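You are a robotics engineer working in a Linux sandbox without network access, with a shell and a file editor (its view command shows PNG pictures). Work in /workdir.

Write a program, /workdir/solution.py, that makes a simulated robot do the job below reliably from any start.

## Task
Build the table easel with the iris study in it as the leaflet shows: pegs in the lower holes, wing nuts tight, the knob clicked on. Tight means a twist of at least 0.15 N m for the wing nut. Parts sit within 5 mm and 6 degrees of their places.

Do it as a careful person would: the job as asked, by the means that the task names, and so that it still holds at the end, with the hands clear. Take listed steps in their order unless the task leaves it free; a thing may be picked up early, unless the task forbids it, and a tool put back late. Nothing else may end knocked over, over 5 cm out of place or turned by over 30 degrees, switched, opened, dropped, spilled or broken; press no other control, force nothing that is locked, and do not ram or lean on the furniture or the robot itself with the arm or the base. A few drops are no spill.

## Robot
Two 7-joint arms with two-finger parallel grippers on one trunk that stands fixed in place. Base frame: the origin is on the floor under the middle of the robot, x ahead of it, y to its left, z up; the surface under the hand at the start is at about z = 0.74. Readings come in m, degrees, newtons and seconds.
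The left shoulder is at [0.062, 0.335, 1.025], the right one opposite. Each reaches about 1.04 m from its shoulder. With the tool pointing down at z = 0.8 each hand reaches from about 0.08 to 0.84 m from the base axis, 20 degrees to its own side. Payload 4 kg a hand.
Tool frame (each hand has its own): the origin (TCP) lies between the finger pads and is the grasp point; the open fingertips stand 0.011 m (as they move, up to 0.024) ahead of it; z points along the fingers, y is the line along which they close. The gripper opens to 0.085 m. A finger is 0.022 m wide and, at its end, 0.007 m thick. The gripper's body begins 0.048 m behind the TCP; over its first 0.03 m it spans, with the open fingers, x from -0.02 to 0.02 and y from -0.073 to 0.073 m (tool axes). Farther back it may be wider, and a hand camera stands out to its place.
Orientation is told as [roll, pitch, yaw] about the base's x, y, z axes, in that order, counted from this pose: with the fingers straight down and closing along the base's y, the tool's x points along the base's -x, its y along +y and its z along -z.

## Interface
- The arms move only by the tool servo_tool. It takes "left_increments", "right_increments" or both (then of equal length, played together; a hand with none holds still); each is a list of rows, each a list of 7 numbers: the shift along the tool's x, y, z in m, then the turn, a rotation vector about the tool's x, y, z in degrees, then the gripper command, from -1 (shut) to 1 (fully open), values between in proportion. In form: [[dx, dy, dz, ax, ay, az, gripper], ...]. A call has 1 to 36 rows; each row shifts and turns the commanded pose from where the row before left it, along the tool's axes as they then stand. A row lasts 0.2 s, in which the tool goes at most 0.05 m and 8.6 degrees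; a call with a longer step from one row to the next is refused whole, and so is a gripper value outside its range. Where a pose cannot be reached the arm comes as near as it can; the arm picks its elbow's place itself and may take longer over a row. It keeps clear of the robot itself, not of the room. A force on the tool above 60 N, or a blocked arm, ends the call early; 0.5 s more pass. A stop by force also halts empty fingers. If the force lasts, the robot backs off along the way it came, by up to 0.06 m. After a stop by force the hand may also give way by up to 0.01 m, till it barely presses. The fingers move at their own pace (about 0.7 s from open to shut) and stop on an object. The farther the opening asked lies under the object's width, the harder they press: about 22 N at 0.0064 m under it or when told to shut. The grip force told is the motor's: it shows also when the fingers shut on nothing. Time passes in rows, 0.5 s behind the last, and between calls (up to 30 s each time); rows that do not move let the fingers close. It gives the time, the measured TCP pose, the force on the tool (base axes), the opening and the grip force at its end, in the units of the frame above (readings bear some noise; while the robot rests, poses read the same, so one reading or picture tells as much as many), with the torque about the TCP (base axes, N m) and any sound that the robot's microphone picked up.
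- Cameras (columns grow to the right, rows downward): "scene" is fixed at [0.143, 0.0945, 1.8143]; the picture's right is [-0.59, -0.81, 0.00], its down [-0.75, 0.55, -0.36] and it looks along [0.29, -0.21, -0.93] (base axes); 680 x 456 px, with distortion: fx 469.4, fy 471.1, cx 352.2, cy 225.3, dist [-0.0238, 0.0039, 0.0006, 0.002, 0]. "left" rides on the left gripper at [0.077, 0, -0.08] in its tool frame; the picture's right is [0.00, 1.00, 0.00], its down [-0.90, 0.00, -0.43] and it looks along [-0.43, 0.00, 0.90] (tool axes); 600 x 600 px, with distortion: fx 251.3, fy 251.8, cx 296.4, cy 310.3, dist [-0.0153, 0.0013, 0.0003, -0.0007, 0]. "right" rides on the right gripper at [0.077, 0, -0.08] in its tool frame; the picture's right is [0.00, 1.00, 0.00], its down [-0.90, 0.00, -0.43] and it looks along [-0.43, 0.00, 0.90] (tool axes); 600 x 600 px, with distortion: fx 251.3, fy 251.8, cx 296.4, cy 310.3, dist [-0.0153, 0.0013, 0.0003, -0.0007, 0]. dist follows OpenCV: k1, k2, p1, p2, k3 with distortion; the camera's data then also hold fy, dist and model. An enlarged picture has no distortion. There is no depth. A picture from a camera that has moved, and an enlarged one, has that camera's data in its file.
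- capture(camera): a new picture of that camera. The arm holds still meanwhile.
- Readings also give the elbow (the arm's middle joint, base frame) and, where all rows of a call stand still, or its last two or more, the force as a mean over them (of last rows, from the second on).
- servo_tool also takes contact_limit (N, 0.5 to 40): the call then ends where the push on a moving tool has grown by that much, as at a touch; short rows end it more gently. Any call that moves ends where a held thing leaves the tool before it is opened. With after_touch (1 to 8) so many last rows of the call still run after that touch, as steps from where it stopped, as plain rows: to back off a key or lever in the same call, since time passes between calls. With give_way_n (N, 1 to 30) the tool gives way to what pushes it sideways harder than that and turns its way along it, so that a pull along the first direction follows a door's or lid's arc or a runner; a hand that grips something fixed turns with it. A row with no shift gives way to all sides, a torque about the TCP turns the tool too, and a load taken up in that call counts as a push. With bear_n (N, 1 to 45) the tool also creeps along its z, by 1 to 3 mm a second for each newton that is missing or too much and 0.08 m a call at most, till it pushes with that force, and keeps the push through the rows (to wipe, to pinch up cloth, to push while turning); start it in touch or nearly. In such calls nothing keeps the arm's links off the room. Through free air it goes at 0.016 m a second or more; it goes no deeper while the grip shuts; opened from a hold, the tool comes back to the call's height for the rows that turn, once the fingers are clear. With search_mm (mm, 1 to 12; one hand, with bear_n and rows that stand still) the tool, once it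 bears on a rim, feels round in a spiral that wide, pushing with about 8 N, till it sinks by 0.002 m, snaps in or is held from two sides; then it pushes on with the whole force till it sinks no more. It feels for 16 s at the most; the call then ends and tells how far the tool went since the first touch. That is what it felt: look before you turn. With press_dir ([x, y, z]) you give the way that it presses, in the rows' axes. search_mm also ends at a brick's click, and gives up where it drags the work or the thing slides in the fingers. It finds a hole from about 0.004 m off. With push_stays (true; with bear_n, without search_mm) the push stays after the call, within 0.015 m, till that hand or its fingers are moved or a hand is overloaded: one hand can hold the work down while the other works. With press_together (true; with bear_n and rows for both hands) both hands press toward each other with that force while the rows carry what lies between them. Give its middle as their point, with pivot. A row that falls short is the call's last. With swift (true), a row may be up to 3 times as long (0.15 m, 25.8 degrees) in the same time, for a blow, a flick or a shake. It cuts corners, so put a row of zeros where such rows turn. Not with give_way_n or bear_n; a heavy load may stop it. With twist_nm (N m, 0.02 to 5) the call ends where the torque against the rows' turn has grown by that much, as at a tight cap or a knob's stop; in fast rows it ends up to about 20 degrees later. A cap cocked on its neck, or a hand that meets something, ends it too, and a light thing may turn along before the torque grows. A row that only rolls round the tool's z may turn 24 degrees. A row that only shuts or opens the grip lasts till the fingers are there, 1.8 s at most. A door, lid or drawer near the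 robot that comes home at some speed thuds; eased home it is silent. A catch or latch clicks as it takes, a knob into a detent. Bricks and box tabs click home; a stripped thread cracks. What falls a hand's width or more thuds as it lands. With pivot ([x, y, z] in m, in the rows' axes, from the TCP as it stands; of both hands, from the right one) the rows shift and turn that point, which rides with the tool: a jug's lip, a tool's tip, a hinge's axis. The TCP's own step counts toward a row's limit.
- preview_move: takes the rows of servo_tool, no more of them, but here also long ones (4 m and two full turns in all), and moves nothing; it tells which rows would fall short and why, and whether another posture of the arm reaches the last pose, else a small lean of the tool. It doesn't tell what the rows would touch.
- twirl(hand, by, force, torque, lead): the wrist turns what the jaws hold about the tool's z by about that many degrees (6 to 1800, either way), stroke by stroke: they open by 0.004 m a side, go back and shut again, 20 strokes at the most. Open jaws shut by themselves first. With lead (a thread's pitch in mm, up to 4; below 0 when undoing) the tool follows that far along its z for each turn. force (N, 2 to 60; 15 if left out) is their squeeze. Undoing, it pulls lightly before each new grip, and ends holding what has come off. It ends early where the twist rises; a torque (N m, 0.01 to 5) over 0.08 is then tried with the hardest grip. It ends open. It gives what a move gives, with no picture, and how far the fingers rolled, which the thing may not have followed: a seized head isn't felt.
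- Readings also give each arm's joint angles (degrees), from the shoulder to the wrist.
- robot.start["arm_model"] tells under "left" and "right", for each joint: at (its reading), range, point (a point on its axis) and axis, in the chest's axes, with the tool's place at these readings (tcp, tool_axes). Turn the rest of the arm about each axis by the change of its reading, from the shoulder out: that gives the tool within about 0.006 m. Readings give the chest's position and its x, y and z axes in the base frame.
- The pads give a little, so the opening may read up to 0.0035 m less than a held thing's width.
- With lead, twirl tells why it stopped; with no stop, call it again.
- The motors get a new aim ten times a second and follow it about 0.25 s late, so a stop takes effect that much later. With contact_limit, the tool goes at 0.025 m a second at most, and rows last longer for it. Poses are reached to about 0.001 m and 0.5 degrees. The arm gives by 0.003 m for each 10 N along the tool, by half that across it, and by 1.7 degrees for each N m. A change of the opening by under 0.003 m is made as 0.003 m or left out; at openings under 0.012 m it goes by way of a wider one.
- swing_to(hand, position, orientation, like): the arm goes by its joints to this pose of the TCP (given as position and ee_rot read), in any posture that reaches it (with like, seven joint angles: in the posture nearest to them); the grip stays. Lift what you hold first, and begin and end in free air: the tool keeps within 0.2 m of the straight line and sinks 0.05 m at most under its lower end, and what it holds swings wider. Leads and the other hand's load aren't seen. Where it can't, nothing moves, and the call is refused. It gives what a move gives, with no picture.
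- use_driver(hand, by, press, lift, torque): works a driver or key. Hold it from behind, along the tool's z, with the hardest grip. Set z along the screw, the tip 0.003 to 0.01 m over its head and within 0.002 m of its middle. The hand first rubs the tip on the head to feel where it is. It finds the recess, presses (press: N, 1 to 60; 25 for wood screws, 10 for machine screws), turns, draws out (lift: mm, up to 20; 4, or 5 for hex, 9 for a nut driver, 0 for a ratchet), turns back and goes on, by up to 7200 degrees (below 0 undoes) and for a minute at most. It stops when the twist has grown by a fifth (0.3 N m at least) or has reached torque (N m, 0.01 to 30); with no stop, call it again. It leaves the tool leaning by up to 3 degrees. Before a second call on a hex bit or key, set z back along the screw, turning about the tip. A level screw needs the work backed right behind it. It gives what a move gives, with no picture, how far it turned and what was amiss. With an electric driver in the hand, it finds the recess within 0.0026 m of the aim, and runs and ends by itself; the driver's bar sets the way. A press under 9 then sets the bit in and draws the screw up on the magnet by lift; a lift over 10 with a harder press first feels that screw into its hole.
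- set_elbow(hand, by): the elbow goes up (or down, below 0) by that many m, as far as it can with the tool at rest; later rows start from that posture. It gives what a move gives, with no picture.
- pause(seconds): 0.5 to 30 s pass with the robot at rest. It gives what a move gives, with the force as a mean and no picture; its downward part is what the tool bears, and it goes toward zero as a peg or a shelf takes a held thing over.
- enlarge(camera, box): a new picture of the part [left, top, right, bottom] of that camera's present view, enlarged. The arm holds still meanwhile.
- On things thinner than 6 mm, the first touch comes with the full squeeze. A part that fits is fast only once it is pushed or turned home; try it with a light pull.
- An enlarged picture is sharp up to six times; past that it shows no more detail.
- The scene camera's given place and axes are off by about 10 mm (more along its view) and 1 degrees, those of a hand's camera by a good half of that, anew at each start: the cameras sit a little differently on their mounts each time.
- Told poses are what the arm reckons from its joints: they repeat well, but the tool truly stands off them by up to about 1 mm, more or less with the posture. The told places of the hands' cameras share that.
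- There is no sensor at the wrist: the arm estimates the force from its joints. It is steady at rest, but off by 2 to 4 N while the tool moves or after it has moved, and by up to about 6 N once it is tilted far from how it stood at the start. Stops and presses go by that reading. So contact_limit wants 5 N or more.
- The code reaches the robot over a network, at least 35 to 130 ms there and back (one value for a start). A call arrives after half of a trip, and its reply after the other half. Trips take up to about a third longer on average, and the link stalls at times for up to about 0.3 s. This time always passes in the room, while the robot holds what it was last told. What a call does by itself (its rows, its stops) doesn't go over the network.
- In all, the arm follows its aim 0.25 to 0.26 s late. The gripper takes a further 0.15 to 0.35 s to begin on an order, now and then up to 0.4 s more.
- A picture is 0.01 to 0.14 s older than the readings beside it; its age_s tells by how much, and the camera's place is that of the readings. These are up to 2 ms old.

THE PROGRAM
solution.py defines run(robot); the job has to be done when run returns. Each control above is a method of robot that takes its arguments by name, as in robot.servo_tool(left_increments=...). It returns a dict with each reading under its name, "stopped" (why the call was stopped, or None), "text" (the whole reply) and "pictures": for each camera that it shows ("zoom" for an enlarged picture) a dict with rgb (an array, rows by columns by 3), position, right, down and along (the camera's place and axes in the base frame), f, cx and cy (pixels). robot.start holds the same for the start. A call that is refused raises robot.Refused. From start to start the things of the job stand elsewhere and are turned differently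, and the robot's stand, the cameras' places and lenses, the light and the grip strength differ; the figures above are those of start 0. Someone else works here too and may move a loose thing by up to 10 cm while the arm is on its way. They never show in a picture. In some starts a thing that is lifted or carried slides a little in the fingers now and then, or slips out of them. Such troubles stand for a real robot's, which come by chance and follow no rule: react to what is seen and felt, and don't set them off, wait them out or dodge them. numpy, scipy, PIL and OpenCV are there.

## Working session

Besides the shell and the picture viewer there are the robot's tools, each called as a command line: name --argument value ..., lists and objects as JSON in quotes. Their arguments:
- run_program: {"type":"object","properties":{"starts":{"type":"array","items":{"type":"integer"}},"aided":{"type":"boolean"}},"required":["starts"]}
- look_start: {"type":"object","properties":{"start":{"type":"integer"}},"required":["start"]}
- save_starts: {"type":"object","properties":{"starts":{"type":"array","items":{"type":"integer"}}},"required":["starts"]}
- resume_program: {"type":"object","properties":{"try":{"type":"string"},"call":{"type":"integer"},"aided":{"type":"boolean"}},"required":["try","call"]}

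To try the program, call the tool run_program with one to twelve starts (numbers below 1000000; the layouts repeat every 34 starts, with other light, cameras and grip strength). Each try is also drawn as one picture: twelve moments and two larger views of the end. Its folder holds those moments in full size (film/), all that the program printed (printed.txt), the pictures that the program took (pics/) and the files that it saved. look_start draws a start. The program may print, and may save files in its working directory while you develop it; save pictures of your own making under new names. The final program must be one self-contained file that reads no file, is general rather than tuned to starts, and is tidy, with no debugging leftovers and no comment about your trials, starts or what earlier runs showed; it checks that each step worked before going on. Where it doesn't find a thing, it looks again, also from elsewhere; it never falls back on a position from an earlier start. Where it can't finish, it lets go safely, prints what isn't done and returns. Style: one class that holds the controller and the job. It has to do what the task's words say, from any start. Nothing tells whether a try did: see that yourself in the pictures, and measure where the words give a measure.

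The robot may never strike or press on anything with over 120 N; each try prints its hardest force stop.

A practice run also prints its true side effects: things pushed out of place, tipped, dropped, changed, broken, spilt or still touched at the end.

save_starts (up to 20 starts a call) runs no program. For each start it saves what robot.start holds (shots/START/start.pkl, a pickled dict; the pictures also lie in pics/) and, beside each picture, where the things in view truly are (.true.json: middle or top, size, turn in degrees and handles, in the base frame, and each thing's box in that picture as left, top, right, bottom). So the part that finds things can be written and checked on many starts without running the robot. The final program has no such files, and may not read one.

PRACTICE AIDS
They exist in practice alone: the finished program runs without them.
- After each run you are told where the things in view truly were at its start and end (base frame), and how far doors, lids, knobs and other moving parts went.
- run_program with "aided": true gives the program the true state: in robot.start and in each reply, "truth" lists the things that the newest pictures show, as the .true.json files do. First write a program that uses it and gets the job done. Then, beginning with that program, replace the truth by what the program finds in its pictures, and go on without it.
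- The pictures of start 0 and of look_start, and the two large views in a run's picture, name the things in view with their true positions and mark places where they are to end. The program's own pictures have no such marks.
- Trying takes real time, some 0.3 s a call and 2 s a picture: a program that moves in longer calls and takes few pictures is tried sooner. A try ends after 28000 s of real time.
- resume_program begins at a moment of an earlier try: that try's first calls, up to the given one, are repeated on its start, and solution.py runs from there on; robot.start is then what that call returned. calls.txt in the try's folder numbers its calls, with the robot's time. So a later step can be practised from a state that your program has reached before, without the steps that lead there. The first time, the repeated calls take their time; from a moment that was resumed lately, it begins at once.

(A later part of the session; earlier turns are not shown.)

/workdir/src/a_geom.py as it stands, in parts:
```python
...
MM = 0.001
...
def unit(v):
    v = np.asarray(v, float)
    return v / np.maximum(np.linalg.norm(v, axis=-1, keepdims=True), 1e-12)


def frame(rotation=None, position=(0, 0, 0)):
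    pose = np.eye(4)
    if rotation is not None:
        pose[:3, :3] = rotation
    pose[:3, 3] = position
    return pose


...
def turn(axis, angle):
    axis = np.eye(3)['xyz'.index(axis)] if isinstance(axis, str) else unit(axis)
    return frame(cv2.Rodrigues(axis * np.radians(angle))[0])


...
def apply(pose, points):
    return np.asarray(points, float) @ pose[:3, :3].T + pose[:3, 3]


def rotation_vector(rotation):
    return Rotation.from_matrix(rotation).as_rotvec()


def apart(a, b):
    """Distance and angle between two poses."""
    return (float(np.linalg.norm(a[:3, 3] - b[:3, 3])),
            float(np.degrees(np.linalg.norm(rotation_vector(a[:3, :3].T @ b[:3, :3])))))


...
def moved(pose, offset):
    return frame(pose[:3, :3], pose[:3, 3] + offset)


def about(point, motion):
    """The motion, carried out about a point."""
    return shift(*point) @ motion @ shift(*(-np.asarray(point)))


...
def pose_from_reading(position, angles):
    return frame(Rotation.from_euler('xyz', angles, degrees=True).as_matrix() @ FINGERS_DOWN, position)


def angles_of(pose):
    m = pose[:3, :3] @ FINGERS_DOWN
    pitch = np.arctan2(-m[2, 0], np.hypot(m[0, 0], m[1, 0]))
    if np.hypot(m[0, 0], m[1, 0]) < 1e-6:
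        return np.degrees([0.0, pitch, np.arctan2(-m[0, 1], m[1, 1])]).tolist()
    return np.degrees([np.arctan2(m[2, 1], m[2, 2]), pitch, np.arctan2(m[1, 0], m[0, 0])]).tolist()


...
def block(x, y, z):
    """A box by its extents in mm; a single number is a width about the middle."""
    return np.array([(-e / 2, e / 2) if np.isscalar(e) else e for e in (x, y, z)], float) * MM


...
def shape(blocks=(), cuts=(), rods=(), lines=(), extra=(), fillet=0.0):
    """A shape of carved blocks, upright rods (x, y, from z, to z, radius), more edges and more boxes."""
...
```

View /workdir/pics/m1.png

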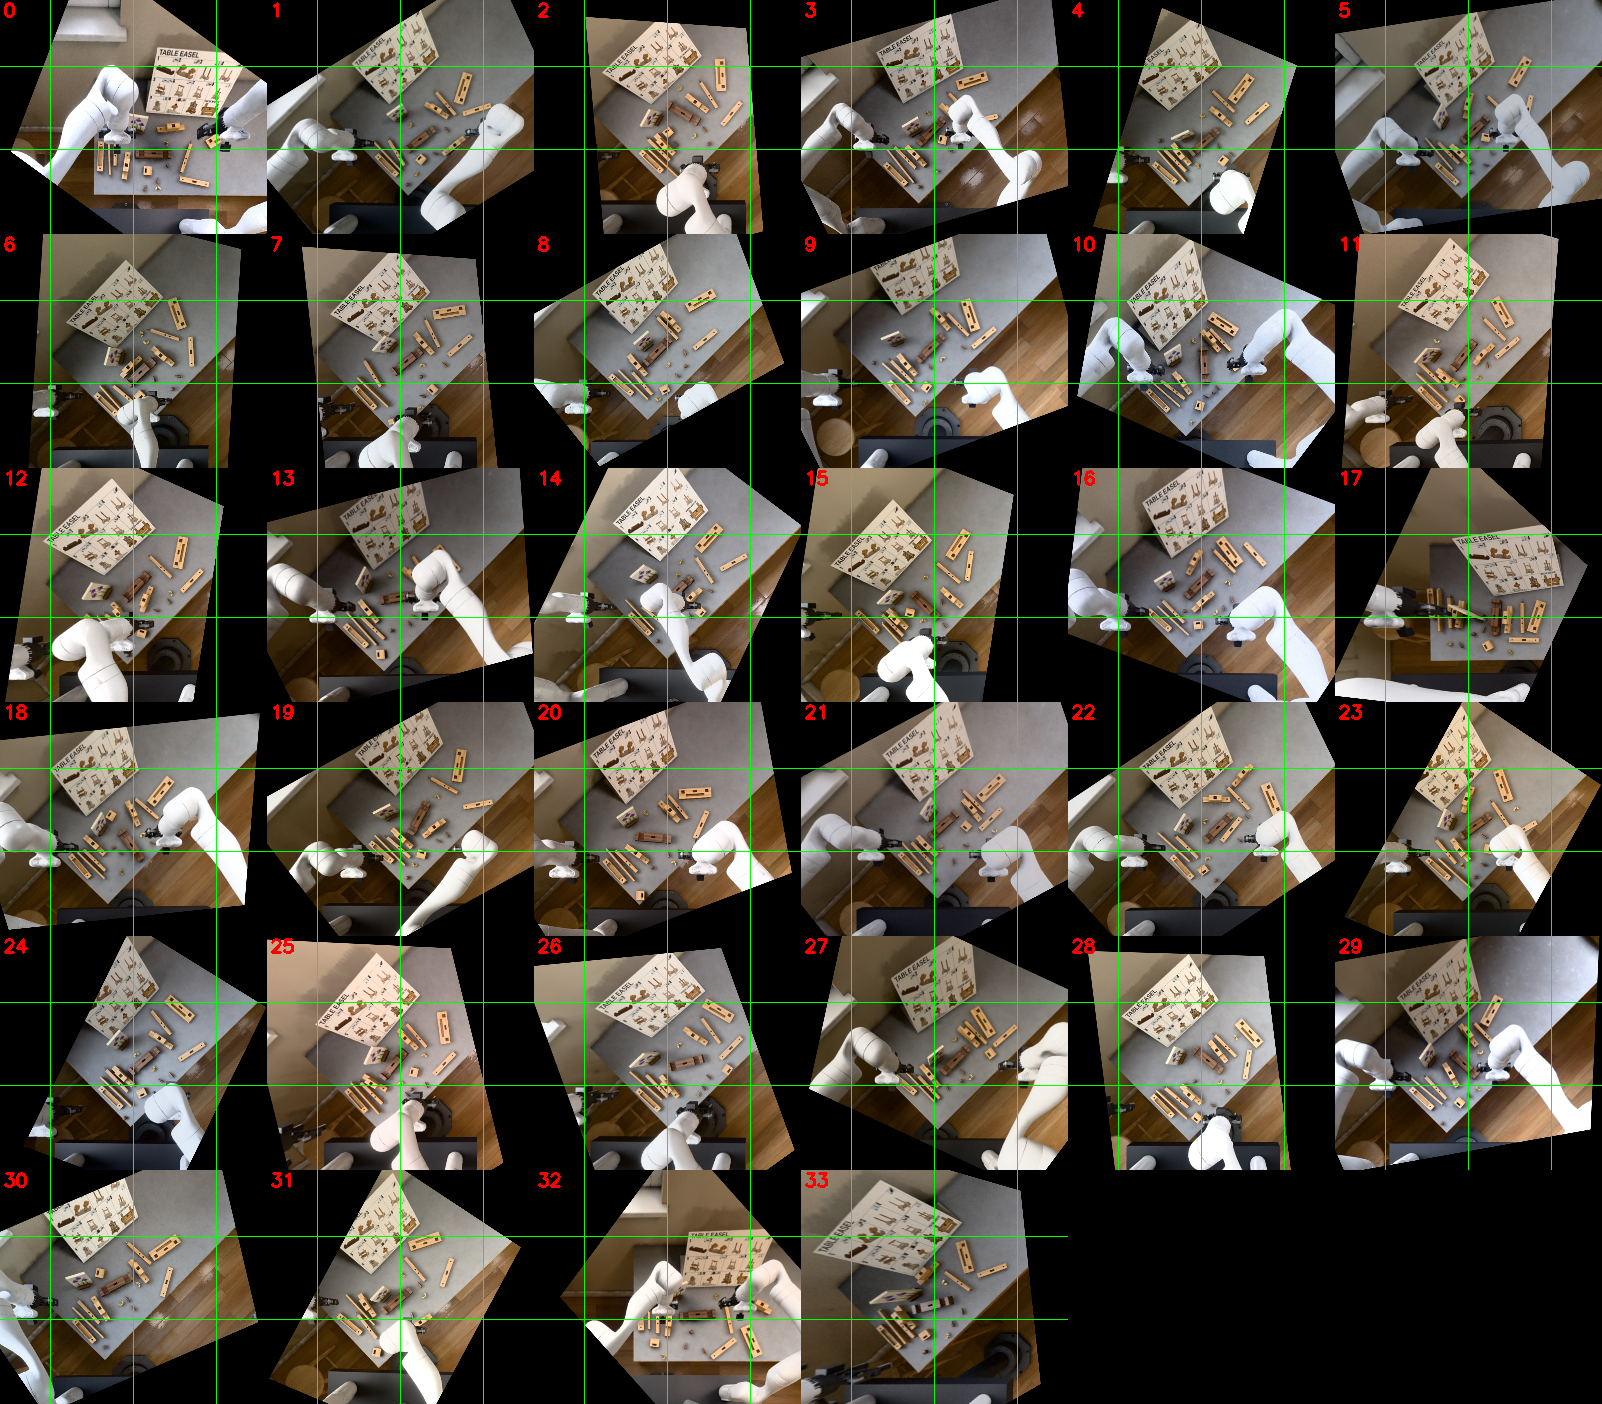

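```bash
cd /workdir; cat > src/b_arm.py <<'E'


# ---------------------------------------------------------------- the arms

def spins(axis, angles):
    """Rotation matrices about y or z, for an array of angles in radians."""
    c, s, zero, one = np.cos(angles), np.sin(angles), np.zeros_like(angles), np.ones_like(angles)
    rows = (c, zero, s, zero, one, zero, -s, zero, c) if axis == 'y' else (c, -s, zero, s, c, zero, zero, zero, one)
    return np.stack(rows, -1).reshape(np.shape(angles) + (3, 3))


def make_arm(model, chest):
    """The arm's measures when it stands straight up, its joints turning about z and y by turns."""
    back, points, axes = np.eye(4), [], []
    for at, point, axis in zip(model['at'], model['point'], model['axis']):
        points.append(apply(back, point))
        axes.append(back[:3, :3] @ axis)
        back = about(points[-1], turn(axes[-1], -at)) @ back
    tool = back @ frame(np.array(model['tool_axes']).T, model['tcp'])
    tool[:3, :3] = np.round(tool[:3, :3])
    return Record(shoulder=chest + (points[0][0], points[0][1], points[1][2]), range=np.array(model['range'], float),
                  signs=np.sign([a[2 - i % 2] for i, a in enumerate(axes)]), tool=tool[:3, :3],
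                  offsets=(points[2][1] - points[0][1], points[4][1] - points[2][1]),
                  lengths=(points[3][2] - points[1][2], points[5][2] - points[3][2], tool[2, 3] - points[5][2]))


def forward(arm, joints):
    """Tool poses, elbows and wrists for an array of joint angles."""
    q = np.radians(np.asarray(joints, float) * arm.signs)
    upper = spins('z', q[..., 0]) @ spins('y', q[..., 1])
    rolled = upper @ spins('z', q[..., 2])
    fore = rolled @ spins('y', q[..., 3])
    hand = fore @ spins('z', q[..., 4]) @ spins('y', q[..., 5]) @ spins('z', q[..., 6])
    elbow = arm.shoulder + upper @ (0, arm.offsets[0], arm.lengths[0])
    wrist = elbow + rolled[..., 1] * arm.offsets[1] + fore[..., 2] * arm.lengths[1]
    pose = np.zeros(q.shape[:-1] + (4, 4))
    pose[..., :3, :3], pose[..., :3, 3], pose[..., 3, 3] = hand @ arm.tool, wrist + hand[..., 2] * arm.lengths[2], 1
    return pose, elbow, wrist


ARM_ROLLS = np.arange(-135.0, 136.0, 15.0)


def postures(arm, poses, rolls=ARM_ROLLS):
    """Joint angles [pose, posture, joint] for each roll of the upper arm and both ways of the wrist; NaN if none."""
    (a, b), (upper, fore, hand) = arm.offsets, arm.lengths
    to = (poses[:, :3, 3] - poses[:, :3, 2] * hand - arm.shoulder)[:, None]
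    q3 = np.radians(rolls * arm.signs[2])[None] + np.zeros((len(poses), 1))
    c3, s3 = np.cos(q3), np.sin(q3)
    with np.errstate(invalid='ignore'):
        rest = (to ** 2).sum(2) - a * a - b * b - upper ** 2 - fore ** 2 - 2 * a * b * c3
        q4 = np.arctan2(a * s3, upper) + arm.signs[3] * np.arccos(rest / (2 * fore * np.hypot(upper, a * s3)))
        x, y = fore * np.sin(q4) * c3 - b * s3, a + fore * np.sin(q4) * s3 + b * c3
        z = upper + fore * np.cos(q4)
        q2 = np.arccos(to[..., 2] / np.hypot(x, z)) - np.arctan2(x, z)
    q1 = np.arctan2(to[..., 1], to[..., 0]) - np.arctan2(y, np.cos(q2) * x + np.sin(q2) * z)
    base = spins('z', q1) @ spins('y', q2) @ spins('z', q3) @ spins('y', q4)
    m = base.swapaxes(-1, -2) @ (poses[:, None, :3, :3] @ arm.tool.T)
    q5, q7 = np.arctan2(m[..., 1, 2], m[..., 0, 2]), np.arctan2(m[..., 2, 1], -m[..., 2, 0])
    q6 = np.arccos(np.clip(m[..., 2, 2], -1, 1))
    q = np.concatenate([np.stack([q1, q2, q3, q4, q5, q6, q7], -1),
                        np.stack([q1, q2, q3, q4, q5 + np.pi, -q6, q7 + np.pi], -1)], 1)
    return (np.degrees(q) * arm.signs + 180) % 360 - 180


def strain(arm, joints):
    """What a posture costs: little with the elbow up and the joints far from their ends, infinite beyond them."""
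    q = np.nan_to_num(joints)
    room = np.minimum(q - arm.range[:, 0], arm.range[:, 1] - q)
    elbow = forward(arm, q)[1]
    inward = (arm.shoulder[1] - elbow[..., 1]) * np.sign(arm.shoulder[1])
    cost = ((np.maximum(25 - room, 0) / 20) ** 2).sum(-1) + (np.maximum(35 - q[..., 3], 0) / 20) ** 2
    cost += (np.maximum(25 - np.abs(q[..., 5]), 0) / 15) ** 2 + (np.maximum(15 - np.abs(q[..., 1]), 0) / 15) ** 2
    cost += (q[..., 2] / 110) ** 2 + 0.3 * (q[..., 5] < 0) + (np.maximum(inward - 0.22, 0) / 0.1) ** 2
    cost += (np.maximum(arm.shoulder[2] + 0.08 - elbow[..., 2], 0) / 0.1) ** 2
    usable = np.isfinite(joints).all(-1) & (room > 4).all(-1) & (q[..., 3] > 12) & (np.abs(q[..., 0]) < 130)
    return np.where(usable, cost, np.inf)


# ---------------------------------------------------------------- keeping clear

def fingertip(opening):
    """How far the fingertips stand ahead of the TCP."""
    return 0.0243 - 0.057 + np.sqrt(0.057 ** 2 - (opening / 2 - 0.005) ** 2)


def hand_boxes(opening):
    """The hand in its tool frame: the pads, the fingers' backs, knuckles and links, the body and the camera."""
    half, tip = opening / 2 / MM, fingertip(opening) / MM
    finger = [(22, (half, half + 7), (tip - 38, tip)), (17, (half + 7, half + 14), (tip - 38, tip - 6)),
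              (38, (half + 1, half + 33), (tip - 58, tip - 38)), (38, (min(half + 1, 20), 70 + half / 7), (-93, -40))]
    return np.array([block(x, sorted((side * y[0], side * y[1])), z) for x, y, z in finger for side in (-1, 1)]
                    + [block(42, 86, (-104, -47)), block(78, 78, (-255, -100)), block((-56, -30), 36, (-124, -83)),
                       block((63, 102), 36, (-120, -79)), block((35, 70), 14, (-130, -100)),
                       block((30, 80), 92, (-175, -136))])


def placed(boxes, poses):
    """Boxes at each of the poses as [pose, box, 5, 3]: three axes, the middle and the half sizes."""
    poses = np.reshape(poses, (-1, 4, 4))
    out = np.empty((len(poses), len(boxes), 5, 3))
    out[:, :, :3] = poses[:, None, :3, :3].swapaxes(-1, -2)
    out[:, :, 3] = boxes.mean(2) @ poses[:, :3, :3].swapaxes(-1, -2) + poses[:, None, :3, 3]
    out[:, :, 4] = (boxes[:, :, 1] - boxes[:, :, 0]) / 2
    return out


def link_boxes(arm, joints):
    """Boxes round the upper arm, the forearm and the wrist, for each posture."""
    pose, elbow, wrist = forward(arm, np.reshape(joints, (-1, 7)))
    ends = [np.broadcast_to(arm.shoulder, elbow.shape), elbow, wrist, wrist + 0.05 * pose[:, :3, 2]]
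    out = np.empty((len(pose), 3, 5, 3))
    for i, radius in enumerate((0.06, 0.052, 0.058)):
        along = unit(ends[i + 1] - ends[i])
        side = unit(np.cross(along, (0.01, 0.02, 1.0)))
        out[:, i, 0], out[:, i, 1], out[:, i, 2] = side, np.cross(along, side), along
        out[:, i, 3], out[:, i, 4] = (ends[i] + ends[i + 1]) / 2, radius
        out[:, i, 4, 2] = np.linalg.norm(ends[i + 1] - ends[i], axis=1) / 2 + 0.05
    return out


def clearance(movers, fixed, far=0.05):
    """For each set of moving boxes, a lower bound of its distance to the fixed boxes; below 0 where they overlap."""
    least = np.full(len(movers), far)
    if not len(fixed):
        return least
    radius = np.linalg.norm(movers[..., 4, :], axis=-1)
    local = (movers[..., 3, :].reshape(-1, 3) @ fixed[:, :3].reshape(-1, 3).T).reshape(radius.shape + (-1, 3))
    outside = np.maximum(np.abs(local - np.einsum('nij,nj->ni', fixed[:, :3], fixed[:, 3])) - fixed[:, 4], 0)
    k, m, n = np.nonzero((outside ** 2).sum(-1) < (radius[..., None] + far) ** 2)
    a, b = movers[k, m], fixed[n]
    axes = np.concatenate([a[:, :3], b[:, :3], np.cross(a[:, :3, None], b[:, None, :3]).reshape(-1, 9, 3)], 1)
    length = np.linalg.norm(axes, axis=2)
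    gap = np.abs(axes @ (a[:, 3] - b[:, 3])[..., None])
    for box in (a, b):
        gap = gap - np.abs(axes @ box[:, :3].swapaxes(1, 2)) @ box[:, 4, :, None]
    np.minimum.at(least, k, np.where(length > 1e-3, gap[..., 0] / np.maximum(length, 1e-3), -1).max(1, initial=-1))
    return least


def lowest(movers):
    """The height of the lowest corner of each set of boxes."""
    return (movers[..., 3, 2] - (np.abs(movers[..., :3, 2]) * movers[..., 4, :]).sum(-1)).min(-1)
E
cat > dev/t_arm.py <<'E'
import sys,pickle,time
for f in ('src/a_geom.py','src/b_arm.py'): exec(open('/workdir/'+f).read())
np.set_printoptions(precision=3,suppress=True,linewidth=160)
d=pickle.load(open('/workdir/shots/0/start.pkl','rb'))
A={h:make_arm(d['arm_model'][h],np.array(d['chest position'])) for h in('left','right')}
print(A['left'],A['right'])
for s in range(0,34,6):
    e=pickle.load(open(f'/workdir/shots/{s}/start.pkl','rb'))
    for h in A:
        T,el,w=forward(A[h],e[h+'_joint angles']); T0=pose_from_reading(e[h+'_position'],e[h+'_ee_rot'])
        q=postures(A[h],T0[None],np.array([e[h+'_joint angles'][2]]))[0,0]
        print(s,h,np.array(apart(T,T0))*[1e3,1],(el-e[h+'_elbow'])*1e3,q-e[h+'_joint angles'],e[h+'_joint angles'])
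arm=A['right']
def jac(q):
    T=forward(arm,q)[0]; J=np.zeros((6,7))
    for i in range(7):
        p=q.copy(); p[i]+=1e-3; U=forward(arm,p)[0]
        J[:3,i]=(U[:3,3]-T[:3,3])/1e-3; J[3:,i]=rotation_vector(U[:3,:3]@T[:3,:3].T)/1e-3
    return J
q=np.array([-44.9,32.8,-83.8,86.6,32.8,89.5,141.8])
for i in range(60): q=q+np.linalg.pinv(jac(q))@[0,0,-.002,0,0,0]
print(q,'real [-42.3, 39.2, -76.6, 102.1, 40.4, 72.3, 134.7]')
P=np.array([pose_from_reading([.5,0,.8+i*1e-4],[0,0,i]) for i in range(1000)])
t=time.time(); Q=postures(arm,P); c=strain(arm,Q); print(time.time()-t,np.isfinite(c).any(1).mean())
E
python3 dev/t_arm.py
```

```text
namespace(shoulder=array([0.06 , 0.33 , 1.025]), range=array([[-175.,  175.],
       [-126.,  126.],
       [-175.,  175.],
       [   2.,  145.],
       [-175.,  175.],
       [-117.,  117.],
       [-175.,  175.]]), signs=array([-1.,  1.,  1.,  1.,  1.,  1.,  1.]), tool=array([[-1.,  0., -0.],
       [-0., -1., -0.],
       [-0., -0.,  1.]]), offsets=(np.float64(0.011750661111434135), np.float64(-0.012675281549615836)), lengths=(np.float64(0.42073983177889035), np.float64(0.314346774301346), np.float64(0.30950112906841887))) namespace(shoulder=array([ 0.06 , -0.33 ,  1.025]), range=array([[-175.,  175.],
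       [-126.,  126.],
       [-175.,  175.],
       [   2.,  145.],
       [-175.,  175.],
       [-117.,  117.],
       [-175.,  175.]]), signs=array([ 1.,  1., -1.,  1., -1.,  1., -1.]), tool=array([[-1.,  0., -0.],
       [-0., -1., -0.],
       [-0.,  0.,  1.]]), offsets=(np.float64(-0.011808201513428707), np.float64(0.012742614898857973)), lengths=(np.float64(0.420784246977278), np.float64(0.31435407925828884), np.float64(0.3095004723971764)))
0 left [0.727 0.098] [ 4.607  5.168 -0.869] [ 0.046 -0.047  0.     0.088 -0.037 -0.039 -0.148] [16.6, 22.6, -22.6, 79.0, 8.5, 80.1, 140.8]
0 right [0.402 0.064] [ 3.288 -4.124 -3.201] [-0.023 -0.069  0.     0.067 -0.051 -0.065 -0.072] [-44.6, 33.0, -83.7, 86.4, 32.9, 89.6, 141.8]
6 left [0.944 0.048] [ 3.18   5.203 -1.832] [ 0.092 -0.081 -0.     0.06  -0.004 -0.016 -0.093] [-1.5, 29.7, -34.4, 79.0, 16.7, 76.4, 146.7]
6 right [0.493 0.067] [ 3.068 -5.687 -2.399] [ 0.064 -0.051  0.     0.044  0.019 -0.052 -0.086] [-21.0, 27.6, -48.2, 92.1, 21.5, 70.1, 148.6]
12 left [0.929 0.106] [ 3.805  5.529 -1.255] [ 0.036 -0.077 -0.     0.07  -0.105 -0.062  0.036] [1.0, 17.6, -33.3, 85.8, 9.7, 79.5, 145.2]
12 right [0.797 0.068] [ 3.946 -5.683 -2.524] [ 0.027 -0.054  0.     0.147 -0.027 -0.103 -0.141] [-5.7, 29.9, -42.5, 74.7, 19.9, 82.7, 144.7]
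18 left [0.727 0.079] [ 4.831  2.456 -4.006] [ -75.529   67.11     0.       0.126  -66.439  -12.317 -289.985] [133.4, -43.5, 78.3, 86.9, 43.3, 100.3, 130.2]
18 right [0.451 0.128] [ 2.997 -5.524 -1.103] [-0.001 -0.002  0.     0.041 -0.039  0.009 -0.113] [8.3, 33.2, -28.6, 73.2, 15.6, 77.2, 143.6]
24 left [0.57  0.066] [ 2.99   5.237 -1.279] [ 0.034 -0.027  0.    -0.001 -0.045  0.052 -0.078] [-7.6, 15.2, -39.0, 89.1, 9.7, 79.1, 147.8]
24 right [0.183 0.127] [ 3.032 -5.019 -2.424] [-0.047 -0.062  0.     0.088 -0.034 -0.098 -0.108] [-29.0, 29.9, -66.8, 81.0, 27.3, 86.7, 143.8]
30 left [0.279 0.067] [-2.03   4.839  2.708] [-0.007  0.025 -0.    -0.079  0.05   0.056 -0.023] [31.7, 32.0, 59.1, 81.2, -27.4, 82.0, -152.7]
30 right [0.703 0.04 ] [-3.928 -5.052  2.001] [ 0.109 -0.061  0.     0.093  0.065 -0.029 -0.111] [-9.1, 24.4, 35.8, 72.6, -14.1, 87.2, -136.9]
[-42.511  39.345 -77.051 102.285  40.615  72.346 134.408] real [-42.3, 39.2, -76.6, 102.1, 40.4, 72.3, 134.7]
0.04552793502807617 1.0
```

```bash
cd /workdir; cat > dev/exp1.py <<'E'
import time,pickle
CAMERA=frame(Rotation.from_matrix(np.array([[0,1,0],[-0.902,0,-0.431],[-0.431,0,0.902]]).T).as_matrix(),(.077,0,-.08))
def run(robot):
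    S={'last':robot.start}; log=[]; pics=[]
    arms={h:make_arm(robot.start['arm_model'][h],np.array(robot.start['chest position'])) for h in('left','right')}
    def do(n,**k):
        t=time.time(); t0=S['last']['time']; r=getattr(robot,n)(**k)
        if 'time' in r and 'left_position' in r: S['last']=r
        log.append((n,time.time()-t,S['last']['time']-t0)); return r
    def pose(h): return pose_from_reading(S['last'][h+'_position'],S['last'][h+'_ee_rot'])
    def swing(h,T):
        Q=postures(arms[h],T[None])[0]; c=strain(arms[h],Q)+np.abs(np.nan_to_num(Q)-S['last'][h+'_joint angles']).max(1)/200
        if not np.isfinite(c).any(): print('no ik'); return False
        q=Q[c.argmin()]; q0=np.array(S['last'][h+'_joint angles'])
        try: r=do('swing_to',hand=h,position=T[:3,3].tolist(),orientation=angles_of(T),like=q.tolist())
        except robot.Refused as e: print('refused',e); return False
        print(h,'swing',np.abs(q-q0).max().round(),np.round(log[-1][1:],1),'dq',np.round(r[h+'_joint angles']-q,1),r['stopped']); return True
    def zoom(cam,box,tag):
        r=do('enlarge',camera=cam,box=[int(b) for b in box]); pics.append((tag,cam,r['pictures']['zoom'],None if cam=='scene' else pose(cam)))
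    def cap(cam,tag):
        r=do('capture',camera=cam); pics.append((tag,cam,r['pictures'][cam],None if cam=='scene' else pose(cam)))
    swing('right',pose_from_reading([.36,-.48,1.12],[0,0,50]))
    swing('left',pose_from_reading([.34,.36,1.12],[0,0,-40]))
    for c in('scene','left','right'): cap(c,'park')
    for x in(0,300):
        for y in(0,201): zoom('scene',[x,y,x+379,y+254],'tile')
    for h,s in(('right',1),('left',-1)):
        for yaw,pitch in((40,0),(130,10),(210,0),(40,-30)):
            T=pose_from_reading([0,0,0],[0,pitch,s*yaw]); C=T@CAMERA
            d=C[:3,:3]@unit([0,-.3,1]); c=np.array([.5,-.04*s,.75])-d*(.32/-d[2])
            T[:3,3]=c-C[:3,3]
            if swing(h,T): zoom(h,[120,50,480,410],'cal')
        if h=='right':
            T=pose_from_reading([.5,-.05,.97],[0,0,40]); swing(h,T); aim=T.copy()
            def go(d,n):
                nonlocal aim
                do('servo_tool',right_increments=[[*(aim[:3,:3].T@d/n),0,0,0,1]]*n); aim=moved(aim,d)
            for trial in range(2):
                off=np.zeros(3)
                for i in range(4):
                    go(np.array([0,0,-.008]),3); want=moved(T,[0,0,-.008]); e=pose(h)[:3,3]-want[:3,3]
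                    print('prec',trial,i,np.round(e*1e3,1),np.round(apart(pose(h),want)[1],2),S['last']['right_force'])
                    go(np.array([-e[0],-e[1],.008]),1)
                go(np.array([0,0,-.008]),3); go(np.array([0,0,-.02]),10); print('deep',np.round((pose(h)[:3,3]-T[:3,3])*1e3,1))
                T=pose_from_reading([.5,-.05,.97],[0,-45,40]); swing(h,T); aim=T.copy()
            swing('right',pose_from_reading([.36,-.48,1.12],[0,0,50]))
    pickle.dump(pics,open('pics.pkl','wb'))
    for n in set(l[0] for l in log): print(n,len([l for l in log if l[0]==n]),np.sum([l[1:] for l in log if l[0]==n],0).round(1))
    t=time.time(); a=np.random.rand(600,600); [a@a for _ in range(20)]; print('cpu',time.time()-t)
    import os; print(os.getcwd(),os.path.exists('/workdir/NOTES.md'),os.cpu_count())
E
cat src/a_geom.py src/b_arm.py dev/exp1.py > solution.py
```

```text
(no output)
```

run_program --starts '[2,17,18,33]'

```text
start 2: the program ran to its end; ended at 113 s after 49 calls; force stops 0; side effects: none; picture: runs/009_start2/film.png
truly, at the start (base frame, m): weighted easel sole middle [0.712, -0.092, 0.754], turned -121.0 degrees; easel foot middle [0.528, 0.019, 0.766], turned -47.0 degrees; easel upright middle [0.504, 0.063, 0.749], turned -45.0 degrees; ledge peg middle [0.53, -0.042, 0.747], turned -52.0 degrees; easel foot middle [0.773, -0.174, 0.766], turned -38.0 degrees; easel upright middle [0.829, -0.239, 0.749], turned -57.0 degrees; ledge peg middle [0.617, -0.213, 0.747], turned -57.0 degrees; picture ledge middle [0.94, -0.314, 0.748], turned -177.0 degrees; top rail middle [0.711, -0.378, 0.746], turned -39.0 degrees; easel mast middle [0.417, 0.027, 0.752], turned -134.0 degrees; iris study middle [0.68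, 0.068, 0.819], turned -29.0 degrees; picture clamp middle [0.599, -0.001, 0.749], turned -50.0 degrees; brush trough middle [0.427, 0.101, 0.748], turned 46.0 degrees; wing nut middle [0.575, -0.155, 0.746], turned 149.0 degrees; wing nut middle [0.862, -0.07, 0.746], turned 133.0 degrees; mast knob middle [0.529, -0.242, 0.748], turned -17.0 degrees
truly, at the end (base frame, m): weighted easel sole middle [0.712, -0.092, 0.754], turned -121.0 degrees; easel foot middle [0.528, 0.019, 0.766], turned -47.0 degrees; easel upright middle [0.504, 0.063, 0.749], turned -45.0 degrees; ledge peg middle [0.53, -0.042, 0.747], turned -52.0 degrees; easel foot middle [0.773, -0.174, 0.766], turned -38.0 degrees; easel upright middle [0.829, -0.239, 0.749], turned -57.0 degrees; ledge peg middle [0.617, -0.213, 0.747], turned -57.0 degrees; picture ledge middle [0.94, -0.314, 0.748], turned -177.0 degrees; top rail middle [0.711, -0.378, 0.746], turned -39.0 degrees; easel mast middle [0.417, 0.027, 0.752], turned -134.0 degrees; iris study middle [0.68, 0.068, 0.819], turned -29.0 degrees; picture clamp middle [0.599, -0.001, 0.749], turned -50.0 degrees; brush trough middle [0.427, 0.101, 0.748], turned 46.0 degrees; wing nut middle [0.575, -0.155, 0.746], turned 149.0 degrees; wing nut middle [0.862, -0.07, 0.746], turned 133.0 degrees; mast knob middle [0.529, -0.242, 0.748], turned -17.0 degrees
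right swing 257.0 [10.5 13.6] dq [ 3.7 -1.   5.   0.2 -1.1 -0.2  1.5] None
left swing 293.0 [12.3 15.3] dq [-7.5  2.8 -3.5 -0.  -2.8 -1.   4.4] None
right swing 131.0 [5.5 7.4] dq [-1.3 -0.5 -2.4 -0.2  1.3 -0.3 -0.8] None
right swing 56.0 [2.8 3.7] dq [ 0.2  0.   0.3 -0.1 -0.1  0.1  0.2] None
right swing 90.0 [4.4 5.4] dq [ 0.1 -0.1  0.1  0.2  0.  -0.1 -0.2] None
right swing 105.0 [5.1 6.2] dq [ 1.1  0.5  0.3  0.   0.8 -0.7 -0.8] None
right swing 119.0 [5.1 6.2] dq [-0.  -0.3 -0.3  0.4  0.3 -0.4 -0.2] None
prec 0 0 [-0.3  0.5 -0.5] 0.22 [1.7, 0.1, 0.1]
prec 0 1 [ 0.  -0.8 -0.5] 0.22 [-0.7, 0.1, -0.6]
prec 0 2 [-0.3  0.1 -0.8] 0.22 [1.3, 0.0, 0.3]
prec 0 3 [ 0.5  0.1 -0.5] 0.22 [0.2, 0.6, -0.1]
deep [  0.3   0.  -29. ]
right swing 81.0 [4.2 4.9] dq [-1.8 -0.5 -2.3 -0.1  0.1 -0.7  0.2] None
prec 1 0 [0.2 0.  0.2] 0.22 [-0.5, -2.8, 1.9]
prec 1 1 [0.4 0.1 0. ] 0.14 [-1.1, -1.0, 3.0]
prec 1 2 [-0.2 -0.2 -0.1] 0.22 [-0.1, -3.7, 0.8]
prec 1 3 [ 0.   0.1 -0.2] 0.22 [0.2, -2.9, 0.8]
deep [ -0.5   0.2 -27.5]
right swing 11.0 [1.1 1.3] dq [-3.1 -0.8 -4.  -0.  -0.2 -1.4  0.7] None
right swing 104.0 [5.1 6.1] dq [ 9.8 -0.4 10.7  0.3 -0.7  0.   1.1] None
left swing 53.0 [2.7 3.1] dq [-0.5 -0.3 -1.4  0.   1.1 -0.5 -1. ] None
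left swing 56.0 [2.6 3.7] dq [ 0.3 -0.1  0.4  0.2 -0.1 -0.3 -0.1] None
left swing 90.0 [3.4 5.4] dq [-0.4  0.2 -0.9 -0.   0.6  0.2 -0.4] None
left swing 105.0 [4.5 6.2] dq [ 0.8  0.6  0.2  0.1  0.6 -0.7 -0.4] None
enlarge 12 [14.8  0. ]
servo_tool 20 [20.1 23.8]
swing_to 14 [69.2 88.5]
capture 3 [4.4 0. ]
cpu 0.11535334587097168
/workdir/runs/009_start2 True 2

start 17: the program ran to its end; ended at 110 s after 49 calls; force stops 0; side effects: none; picture: runs/009_start17/film.png
truly, at the start (base frame, m): weighted easel sole middle [0.498, -0.179, 0.754], turned -4.0 degrees; easel foot middle [0.52, 0.031, 0.766], turned -100.0 degrees; easel upright middle [0.539, 0.092, 0.749], turned -88.0 degrees; ledge peg middle [0.339, 0.035, 0.747], turned -55.0 degrees; easel foot middle [0.485, -0.255, 0.766], turned -97.0 degrees; easel upright middle [0.506, -0.337, 0.749], turned -90.0 degrees; ledge peg middle [0.43, -0.102, 0.747], turned -113.0 degrees; picture ledge middle [0.501, -0.421, 0.748], turned 162.0 degrees; top rail middle [0.364, -0.343, 0.746], turned -91.0 degrees; easel mast middle [0.549, 0.152, 0.752], turned -179.0 degrees; iris study middle [0.509, -0.069, 0.819], turned -116.0 degrees; picture clamp middle [0.331, -0.13, 0.749], turned 28.0 degrees; brush trough middle [0.586, 0.201, 0.748], turned 4.0 degrees; wing nut middle [0.346, 0.103, 0.746], turned 108.0 degrees; wing nut middle [0.294, -0.258, 0.746], turned -145.0 degrees; mast knob middle [0.403, -0.043, 0.748], turned -151.0 degrees
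truly, at the end (base frame, m): weighted easel sole middle [0.498, -0.179, 0.754], turned -4.0 degrees; easel foot middle [0.52, 0.031, 0.766], turned -100.0 degrees; easel upright middle [0.539, 0.092, 0.749], turned -88.0 degrees; ledge peg middle [0.339, 0.035, 0.747], turned -55.0 degrees; easel foot middle [0.485, -0.255, 0.766], turned -97.0 degrees; easel upright middle [0.506, -0.337, 0.749], turned -90.0 degrees; ledge peg middle [0.43, -0.102, 0.747], turned -113.0 degrees; picture ledge middle [0.501, -0.421, 0.748], turned 162.0 degrees; top rail middle [0.364, -0.343, 0.746], turned -91.0 degrees; easel mast middle [0.549, 0.152, 0.752], turned -179.0 degrees; iris study middle [0.509, -0.069, 0.819], turned -116.0 degrees; picture clamp middle [0.331, -0.13, 0.749], turned 28.0 degrees; brush trough middle [0.586, 0.201, 0.748], turned 4.0 degrees; wing nut middle [0.346, 0.103, 0.746], turned 108.0 degrees; wing nut middle [0.294, -0.258, 0.746], turned -145.0 degrees; mast knob middle [0.403, -0.043, 0.748], turned -151.0 degrees
right swing 254.0 [10.8 13.4] dq [ 5.2 -1.4  7.1  0.2 -1.6 -0.3  2. ] None
left swing 285.0 [12.4 14.8] dq [-7.4  2.7 -3.6 -0.  -2.6 -0.8  4. ] None
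right swing 130.0 [5.4 7.1] dq [-1.1 -0.5 -2.  -0.2  1.1 -0.2 -0.6] None
right swing 56.0 [2.9 3.7] dq [ 0.1 -0.1  0.6  0.  -0.7 -0.2  0.3] None
right swing 90.0 [4.2 5.3] dq [-0.5  0.  -0.9  0.1  0.6 -0.  -0.8] None
right swing 104.0 [5.  6.2] dq [ 0.8  0.5  0.3  0.1  0.4 -0.7 -0.5] None
right swing 119.0 [5.1 6.1] dq [-0.4 -0.1 -0.8 -0.2  0.6  0.1 -0.4] None
prec 0 0 [ 0.2  0.2 -0.5] 0.2 [0.9, -1.3, -1.3]
prec 0 1 [-1.1  0.2 -0.6] 0.2 [-0.1, -1.9, -0.8]
prec 0 2 [ 0.3 -0.4 -0.4] 0.2 [1.0, 0.1, 0.5]
prec 0 3 [ 0.9 -0.3 -0.4] 0.2 [0.7, -0.6, -0.9]
deep [ -0.3   0.2 -28.3]
right swing 82.0 [4.1 4.9] dq [-1.8 -0.4 -2.2  0.2 -1.2 -0.4  1.5] None
prec 1 0 [-0.1  0.3  0.3] 0.28 [0.6, -0.8, 2.1]
prec 1 1 [ 0.3 -0.1 -0.1] 0.28 [1.0, -0.2, 0.1]
prec 1 2 [ 0.2 -0.1  0.2] 0.28 [1.2, -0.4, 0.3]
prec 1 3 [-0.2 -0.2 -0.7] 0.28 [0.6, -1.1, 0.3]
deep [  0.4  -0.3 -28. ]
right swing 12.0 [1.  1.3] dq [-3.1 -0.7 -3.9  0.1 -1.4 -1.1  1.9] None
right swing 106.0 [5.2 6. ] dq [10.2 -0.4 11.   0.4 -0.7 -0.1  0.8] None
left swing 53.0 [2.6 3.1] dq [-0.5 -0.3 -1.2  0.2  0.8 -0.5 -0.3] None
left swing 55.0 [2.4 3.6] dq [ 0.2  0.   0.5 -0.1 -0.3  0.1  0.5] None
left swing 89.0 [3.4 5.4] dq [ 0.3 -0.   0.5  0.1 -0.2 -0.1  0. ] None
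left swing 105.0 [4.4 6.1] dq [ 0.9  0.9  0.   0.   0.7 -0.9 -0.8] None
capture 3 [4.2 0. ]
enlarge 12 [14.1  0. ]
swing_to 14 [68.8 87. ]
servo_tool 20 [19.5 23. ]
cpu 0.12289547920227051
/workdir/runs/009_start17 True 2

start 18: the program ran to its end; ended at 112 s after 49 calls; force stops 0; side effects: none; picture: runs/009_start18/film.png
truly, at the start (base frame, m): weighted easel sole middle [0.54, 0.009, 0.754], turned 35.0 degrees; easel foot middle [0.543, 0.226, 0.766], turned -43.0 degrees; easel upright middle [0.464, 0.237, 0.749], turned -45.0 degrees; ledge peg middle [0.501, 0.076, 0.747], turned -50.0 degrees; easel foot middle [0.728, -0.004, 0.766], turned -66.0 degrees; easel upright middle [0.763, -0.079, 0.749], turned -41.0 degrees; ledge peg middle [0.557, -0.12, 0.747], turned -24.0 degrees; picture ledge middle [0.858, -0.172, 0.748], turned 140.0 degrees; top rail middle [0.668, -0.232, 0.746], turned 110.0 degrees; easel mast middle [0.437, 0.261, 0.752], turned -135.0 degrees; iris study middle [0.644, 0.188, 0.819], turned -33.0 degrees; picture clamp middle [0.719, 0.125, 0.749], turned -34.0 degrees; brush trough middle [0.421, 0.317, 0.748], turned 40.0 degrees; wing nut middle [0.605, -0.059, 0.746], turned -52.0 degrees; wing nut middle [0.382, 0.072, 0.746], turned 15.0 degrees; mast knob middle [0.53, 0.114, 0.748], turned 143.0 degrees
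truly, at the end (base frame, m): weighted easel sole middle [0.54, 0.009, 0.754], turned 35.0 degrees; easel foot middle [0.543, 0.226, 0.766], turned -43.0 degrees; easel upright middle [0.464, 0.237, 0.749], turned -45.0 degrees; ledge peg middle [0.501, 0.076, 0.747], turned -50.0 degrees; easel foot middle [0.728, -0.004, 0.766], turned -66.0 degrees; easel upright middle [0.763, -0.079, 0.749], turned -41.0 degrees; ledge peg middle [0.557, -0.12, 0.747], turned -24.0 degrees; picture ledge middle [0.858, -0.172, 0.748], turned 140.0 degrees; top rail middle [0.668, -0.232, 0.746], turned 110.0 degrees; easel mast middle [0.437, 0.261, 0.752], turned -135.0 degrees; iris study middle [0.644, 0.188, 0.819], turned -33.0 degrees; picture clamp middle [0.719, 0.125, 0.749], turned -34.0 degrees; brush trough middle [0.421, 0.317, 0.748], turned 40.0 degrees; wing nut middle [0.605, -0.059, 0.746], turned -52.0 degrees; wing nut middle [0.382, 0.072, 0.746], turned 15.0 degrees; mast knob middle [0.53, 0.114, 0.748], turned 143.0 degrees
right swing 254.0 [10.9 13.5] dq [ 4.5 -1.   6.2 -0.1 -1.5 -0.   1.9] None
left swing 282.0 [12.4 14.7] dq [-8.1  3.1 -3.6 -0.1 -3.  -0.7  4.7] None
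right swing 130.0 [5.5 7.5] dq [-0.8 -0.6 -2.1  0.2  1.5 -0.7 -0.9] None
right swing 56.0 [2.7 3.7] dq [ 0.3  0.   0.5 -0.2 -0.2  0.1  0.1] None
right swing 90.0 [4.1 5.4] dq [-0.6  0.  -1.1 -0.   0.6 -0.  -0.8] None
right swing 105.0 [5.  6.3] dq [ 1.1  0.9  0.2 -0.1  1.  -0.7 -1. ] None
right swing 119.0 [5.2 6.1] dq [-0.4 -0.5 -1.2  0.2  0.9 -0.5 -0.8] None
prec 0 0 [-0.5 -0.1  0. ] 0.17 [-0.4, -0.9, 1.2]
prec 0 1 [ 0.3  0.2 -0.5] 0.17 [-1.6, 0.7, 2.4]
prec 0 2 [ 0.2  0.2 -0.6] 0.17 [-1.0, 0.9, 1.2]
prec 0 3 [ 0.  -0.4 -0.4] 0.17 [0.7, 0.4, 1.6]
deep [ -0.2   0.1 -28.5]
right swing 82.0 [4.1 4.9] dq [-2.  -0.4 -2.2  0.  -0.1 -0.2  0.5] None
prec 1 0 [ 0.4 -0.1  0.1] 0.34 [0.9, 2.3, -0.1]
prec 1 1 [-0.3  0.2  0.2] 0.34 [0.5, 2.0, -0.5]
prec 1 2 [-0.1 -0.6 -0.3] 0.29 [0.7, 1.7, 0.5]
prec 1 3 [0.1 0.1 0.1] 0.29 [-0.2, 1.8, 0.3]
deep [ -0.2   0.6 -28.2]
right swing 11.0 [1.  1.3] dq [-3.  -0.8 -4.  -0.1 -0.2 -1.5  0.7] None
right swing 104.0 [5.2 6.1] dq [ 6.2 -0.3  6.5  0.2 -0.2  0.   0.2] None
left swing 53.0 [2.5 3.1] dq [-0.8 -0.5 -1.9  0.1  1.4 -0.6 -0.6] None
left swing 56.0 [2.4 3.7] dq [ 0.6  0.   1.4 -0.2 -1.1  0.2  0.8] None
left swing 89.0 [4.  5.5] dq [-0.2  0.1 -0.5 -0.   0.5  0.1 -0.4] None
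left swing 105.0 [4.5 6.3] dq [ 0.6  0.7 -0.1 -0.2  0.9 -0.5 -1. ] None
swing_to 14 [69.7 88.1]
capture 3 [4.4 0. ]
servo_tool 20 [20.2 23.9]
enlarge 12 [14.  0.]
cpu 0.11655974388122559
/workdir/runs/009_start18 True 2

start 33: the program ran to its end; ended at 113 s after 49 calls; force stops 0; side effects: none; picture: runs/009_start33/film.png
truly, at the start (base frame, m): weighted easel sole middle [0.623, -0.035, 0.754], turned 105.0 degrees; easel foot middle [0.551, 0.116, 0.766], turned -48.0 degrees; easel upright middle [0.508, 0.136, 0.749], turned -45.0 degrees; ledge peg middle [0.512, -0.145, 0.747], turned -69.0 degrees; easel foot middle [0.809, -0.005, 0.766], turned 51.0 degrees; easel upright middle [0.769, -0.163, 0.749], turned -36.0 degrees; ledge peg middle [0.584, -0.198, 0.747], turned -71.0 degrees; picture ledge middle [0.905, -0.209, 0.748], turned -162.0 degrees; top rail middle [0.825, -0.367, 0.746], turned 110.0 degrees; easel mast middle [0.501, 0.186, 0.752], turned -139.0 degrees; iris study middle [0.682, 0.081, 0.819], turned -54.0 degrees; picture clamp middle [0.45, 0.005, 0.749], turned 126.0 degrees; brush trough middle [0.437, 0.206, 0.748], turned 45.0 degrees; wing nut middle [0.441, -0.118, 0.746], turned 165.0 degrees; wing nut middle [0.753, -0.088, 0.746], turned 37.0 degrees; mast knob middle [0.35, 0.005, 0.748], turned 106.0 degrees
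truly, at the end (base frame, m): weighted easel sole middle [0.623, -0.035, 0.754], turned 105.0 degrees; easel foot middle [0.551, 0.116, 0.766], turned -48.0 degrees; easel upright middle [0.508, 0.136, 0.749], turned -45.0 degrees; ledge peg middle [0.512, -0.145, 0.747], turned -69.0 degrees; easel foot middle [0.809, -0.005, 0.766], turned 51.0 degrees; easel upright middle [0.769, -0.163, 0.749], turned -36.0 degrees; ledge peg middle [0.584, -0.198, 0.747], turned -71.0 degrees; picture ledge middle [0.905, -0.209, 0.748], turned -162.0 degrees; top rail middle [0.825, -0.367, 0.746], turned 110.0 degrees; easel mast middle [0.501, 0.186, 0.752], turned -139.0 degrees; iris study middle [0.682, 0.081, 0.819], turned -54.0 degrees; picture clamp middle [0.45, 0.005, 0.749], turned 126.0 degrees; brush trough middle [0.437, 0.206, 0.748], turned 45.0 degrees; wing nut middle [0.441, -0.118, 0.746], turned 165.0 degrees; wing nut middle [0.753, -0.088, 0.746], turned 37.0 degrees; mast knob middle [0.35, 0.005, 0.748], turned 106.0 degrees
right swing 254.0 [11.  13.4] dq [ 4.3 -1.1  6.  -0.1 -1.6 -0.1  2.1] None
left swing 300.0 [12.8 15.7] dq [-7.2  2.5 -3.6  0.2 -2.5 -1.   4. ] None
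right swing 131.0 [5.4 7.5] dq [-1.  -0.6 -2.3  0.1  1.4 -0.6 -0.9] None
right swing 56.0 [3.1 3.7] dq [ 0.4 -0.2  0.7  0.1 -0.3 -0.2  0.5] None
right swing 89.0 [4.2 5.5] dq [-0.4  0.2 -0.9 -0.   0.7  0.2 -0.9] None
right swing 104.0 [5.4 6.2] dq [ 1.1  0.8  0.2  0.1  0.8 -1.  -1. ] None
right swing 119.0 [5.2 6.2] dq [-0.7 -0.4 -1.3 -0.   0.7 -0.2 -0.6] None
prec 0 0 [ 0.  -0.4  0.3] 0.3 [-0.7, -0.4, 0.6]
prec 0 1 [-0.2 -0.1 -0.2] 0.28 [-1.4, -0.6, 1.3]
prec 0 2 [ 0.2  0.3 -0.7] 0.25 [-1.1, 0.0, 0.8]
prec 0 3 [-0.1  0.1  0.1] 0.28 [-1.2, -0.4, 0.7]
deep [  0.3  -0.1 -28.5]
right swing 82.0 [4.2 4.9] dq [-1.7 -0.4 -1.9 -0.   0.3 -0.4 -0.1] None
prec 1 0 [-0.2  0.2 -0.4] 0.26 [-2.6, -1.0, 1.2]
prec 1 1 [ 0.7 -0.5  0. ] 0.26 [-2.5, -0.6, 2.4]
prec 1 2 [-0.3  0.1  0.4] 0.26 [-2.3, -0.5, 1.9]
prec 1 3 [-0.2  0.3 -0.4] 0.26 [-2.5, -1.5, 1.5]
deep [ -0.2  -0.1 -28.3]
right swing 11.0 [1.1 1.4] dq [-3.  -0.6 -3.7 -0.2 -0.1 -1.   0.4] None
right swing 104.0 [4.9 6.1] dq [10.9 -0.3 11.8  0.2 -0.7  0.1  0.8] None
left swing 53.0 [2.5 3.1] dq [-0.8 -0.7 -2.2  0.3  1.6 -1.  -1. ] None
left swing 56.0 [2.6 3.7] dq [ 0.9 -0.2  1.4  0.3 -0.7 -0.3  0.3] None
left swing 90.0 [3.7 5.5] dq [-0.7 -0.  -1.1  0.2  0.5 -0.2 -0.4] None
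left swing 104.0 [4.6 6.2] dq [ 1.3  0.8  0.   0.   1.  -1.2 -1.3] None
servo_tool 20 [20.1 24.1]
enlarge 12 [13.7  0. ]
capture 3 [5.4 0. ]
swing_to 14 [70.6 89.1]
cpu 0.1170661449432373
/workdir/runs/009_start33 True 2
```

```bash
cd /workdir; ls runs; cat runs/*start2/printed.txt; grep -h -E "prec|deep|refus" runs/*start33/printed.txt
```

```text
002_start1
004_start1
005_start0
006_start0
007_start0
008_start0
009_start17
009_start18
009_start2
009_start33
right swing 257.0 [10.5 13.6] dq [ 3.7 -1.   5.   0.2 -1.1 -0.2  1.5] None
left swing 293.0 [12.3 15.3] dq [-7.5  2.8 -3.5 -0.  -2.8 -1.   4.4] None
right swing 131.0 [5.5 7.4] dq [-1.3 -0.5 -2.4 -0.2  1.3 -0.3 -0.8] None
right swing 56.0 [2.8 3.7] dq [ 0.2  0.   0.3 -0.1 -0.1  0.1  0.2] None
right swing 90.0 [4.4 5.4] dq [ 0.1 -0.1  0.1  0.2  0.  -0.1 -0.2] None
right swing 105.0 [5.1 6.2] dq [ 1.1  0.5  0.3  0.   0.8 -0.7 -0.8] None
right swing 119.0 [5.1 6.2] dq [-0.  -0.3 -0.3  0.4  0.3 -0.4 -0.2] None
prec 0 0 [-0.3  0.5 -0.5] 0.22 [1.7, 0.1, 0.1]
prec 0 1 [ 0.  -0.8 -0.5] 0.22 [-0.7, 0.1, -0.6]
prec 0 2 [-0.3  0.1 -0.8] 0.22 [1.3, 0.0, 0.3]
prec 0 3 [ 0.5  0.1 -0.5] 0.22 [0.2, 0.6, -0.1]
deep [  0.3   0.  -29. ]
right swing 81.0 [4.2 4.9] dq [-1.8 -0.5 -2.3 -0.1  0.1 -0.7  0.2] None
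prec 1 0 [0.2 0.  0.2] 0.22 [-0.5, -2.8, 1.9]
prec 1 1 [0.4 0.1 0. ] 0.14 [-1.1, -1.0, 3.0]
prec 1 2 [-0.2 -0.2 -0.1] 0.22 [-0.1, -3.7, 0.8]
prec 1 3 [ 0.   0.1 -0.2] 0.22 [0.2, -2.9, 0.8]
deep [ -0.5   0.2 -27.5]
right swing 11.0 [1.1 1.3] dq [-3.1 -0.8 -4.  -0.  -0.2 -1.4  0.7] None
right swing 104.0 [5.1 6.1] dq [ 9.8 -0.4 10.7  0.3 -0.7  0.   1.1] None
left swing 53.0 [2.7 3.1] dq [-0.5 -0.3 -1.4  0.   1.1 -0.5 -1. ] None
left swing 56.0 [2.6 3.7] dq [ 0.3 -0.1  0.4  0.2 -0.1 -0.3 -0.1] None
left swing 90.0 [3.4 5.4] dq [-0.4  0.2 -0.9 -0.   0.6  0.2 -0.4] None
left swing 105.0 [4.5 6.2] dq [ 0.8  0.6  0.2  0.1  0.6 -0.7 -0.4] None
enlarge 12 [14.8  0. ]
servo_tool 20 [20.1 23.8]
swing_to 14 [69.2 88.5]
capture 3 [4.4 0. ]
cpu 0.11535334587097168
/workdir/runs/009_start2 True 2
prec 0 0 [ 0.  -0.4  0.3] 0.3 [-0.7, -0.4, 0.6]
prec 0 1 [-0.2 -0.1 -0.2] 0.28 [-1.4, -0.6, 1.3]
prec 0 2 [ 0.2  0.3 -0.7] 0.25 [-1.1, 0.0, 0.8]
prec 0 3 [-0.1  0.1  0.1] 0.28 [-1.2, -0.4, 0.7]
deep [  0.3  -0.1 -28.5]
prec 1 0 [-0.2  0.2 -0.4] 0.26 [-2.6, -1.0, 1.2]
prec 1 1 [ 0.7 -0.5  0. ] 0.26 [-2.5, -0.6, 2.4]
prec 1 2 [-0.3  0.1  0.4] 0.26 [-2.3, -0.5, 1.9]
prec 1 3 [-0.2  0.3 -0.4] 0.26 [-2.5, -1.5, 1.5]
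deep [ -0.2  -0.1 -28.3]
```

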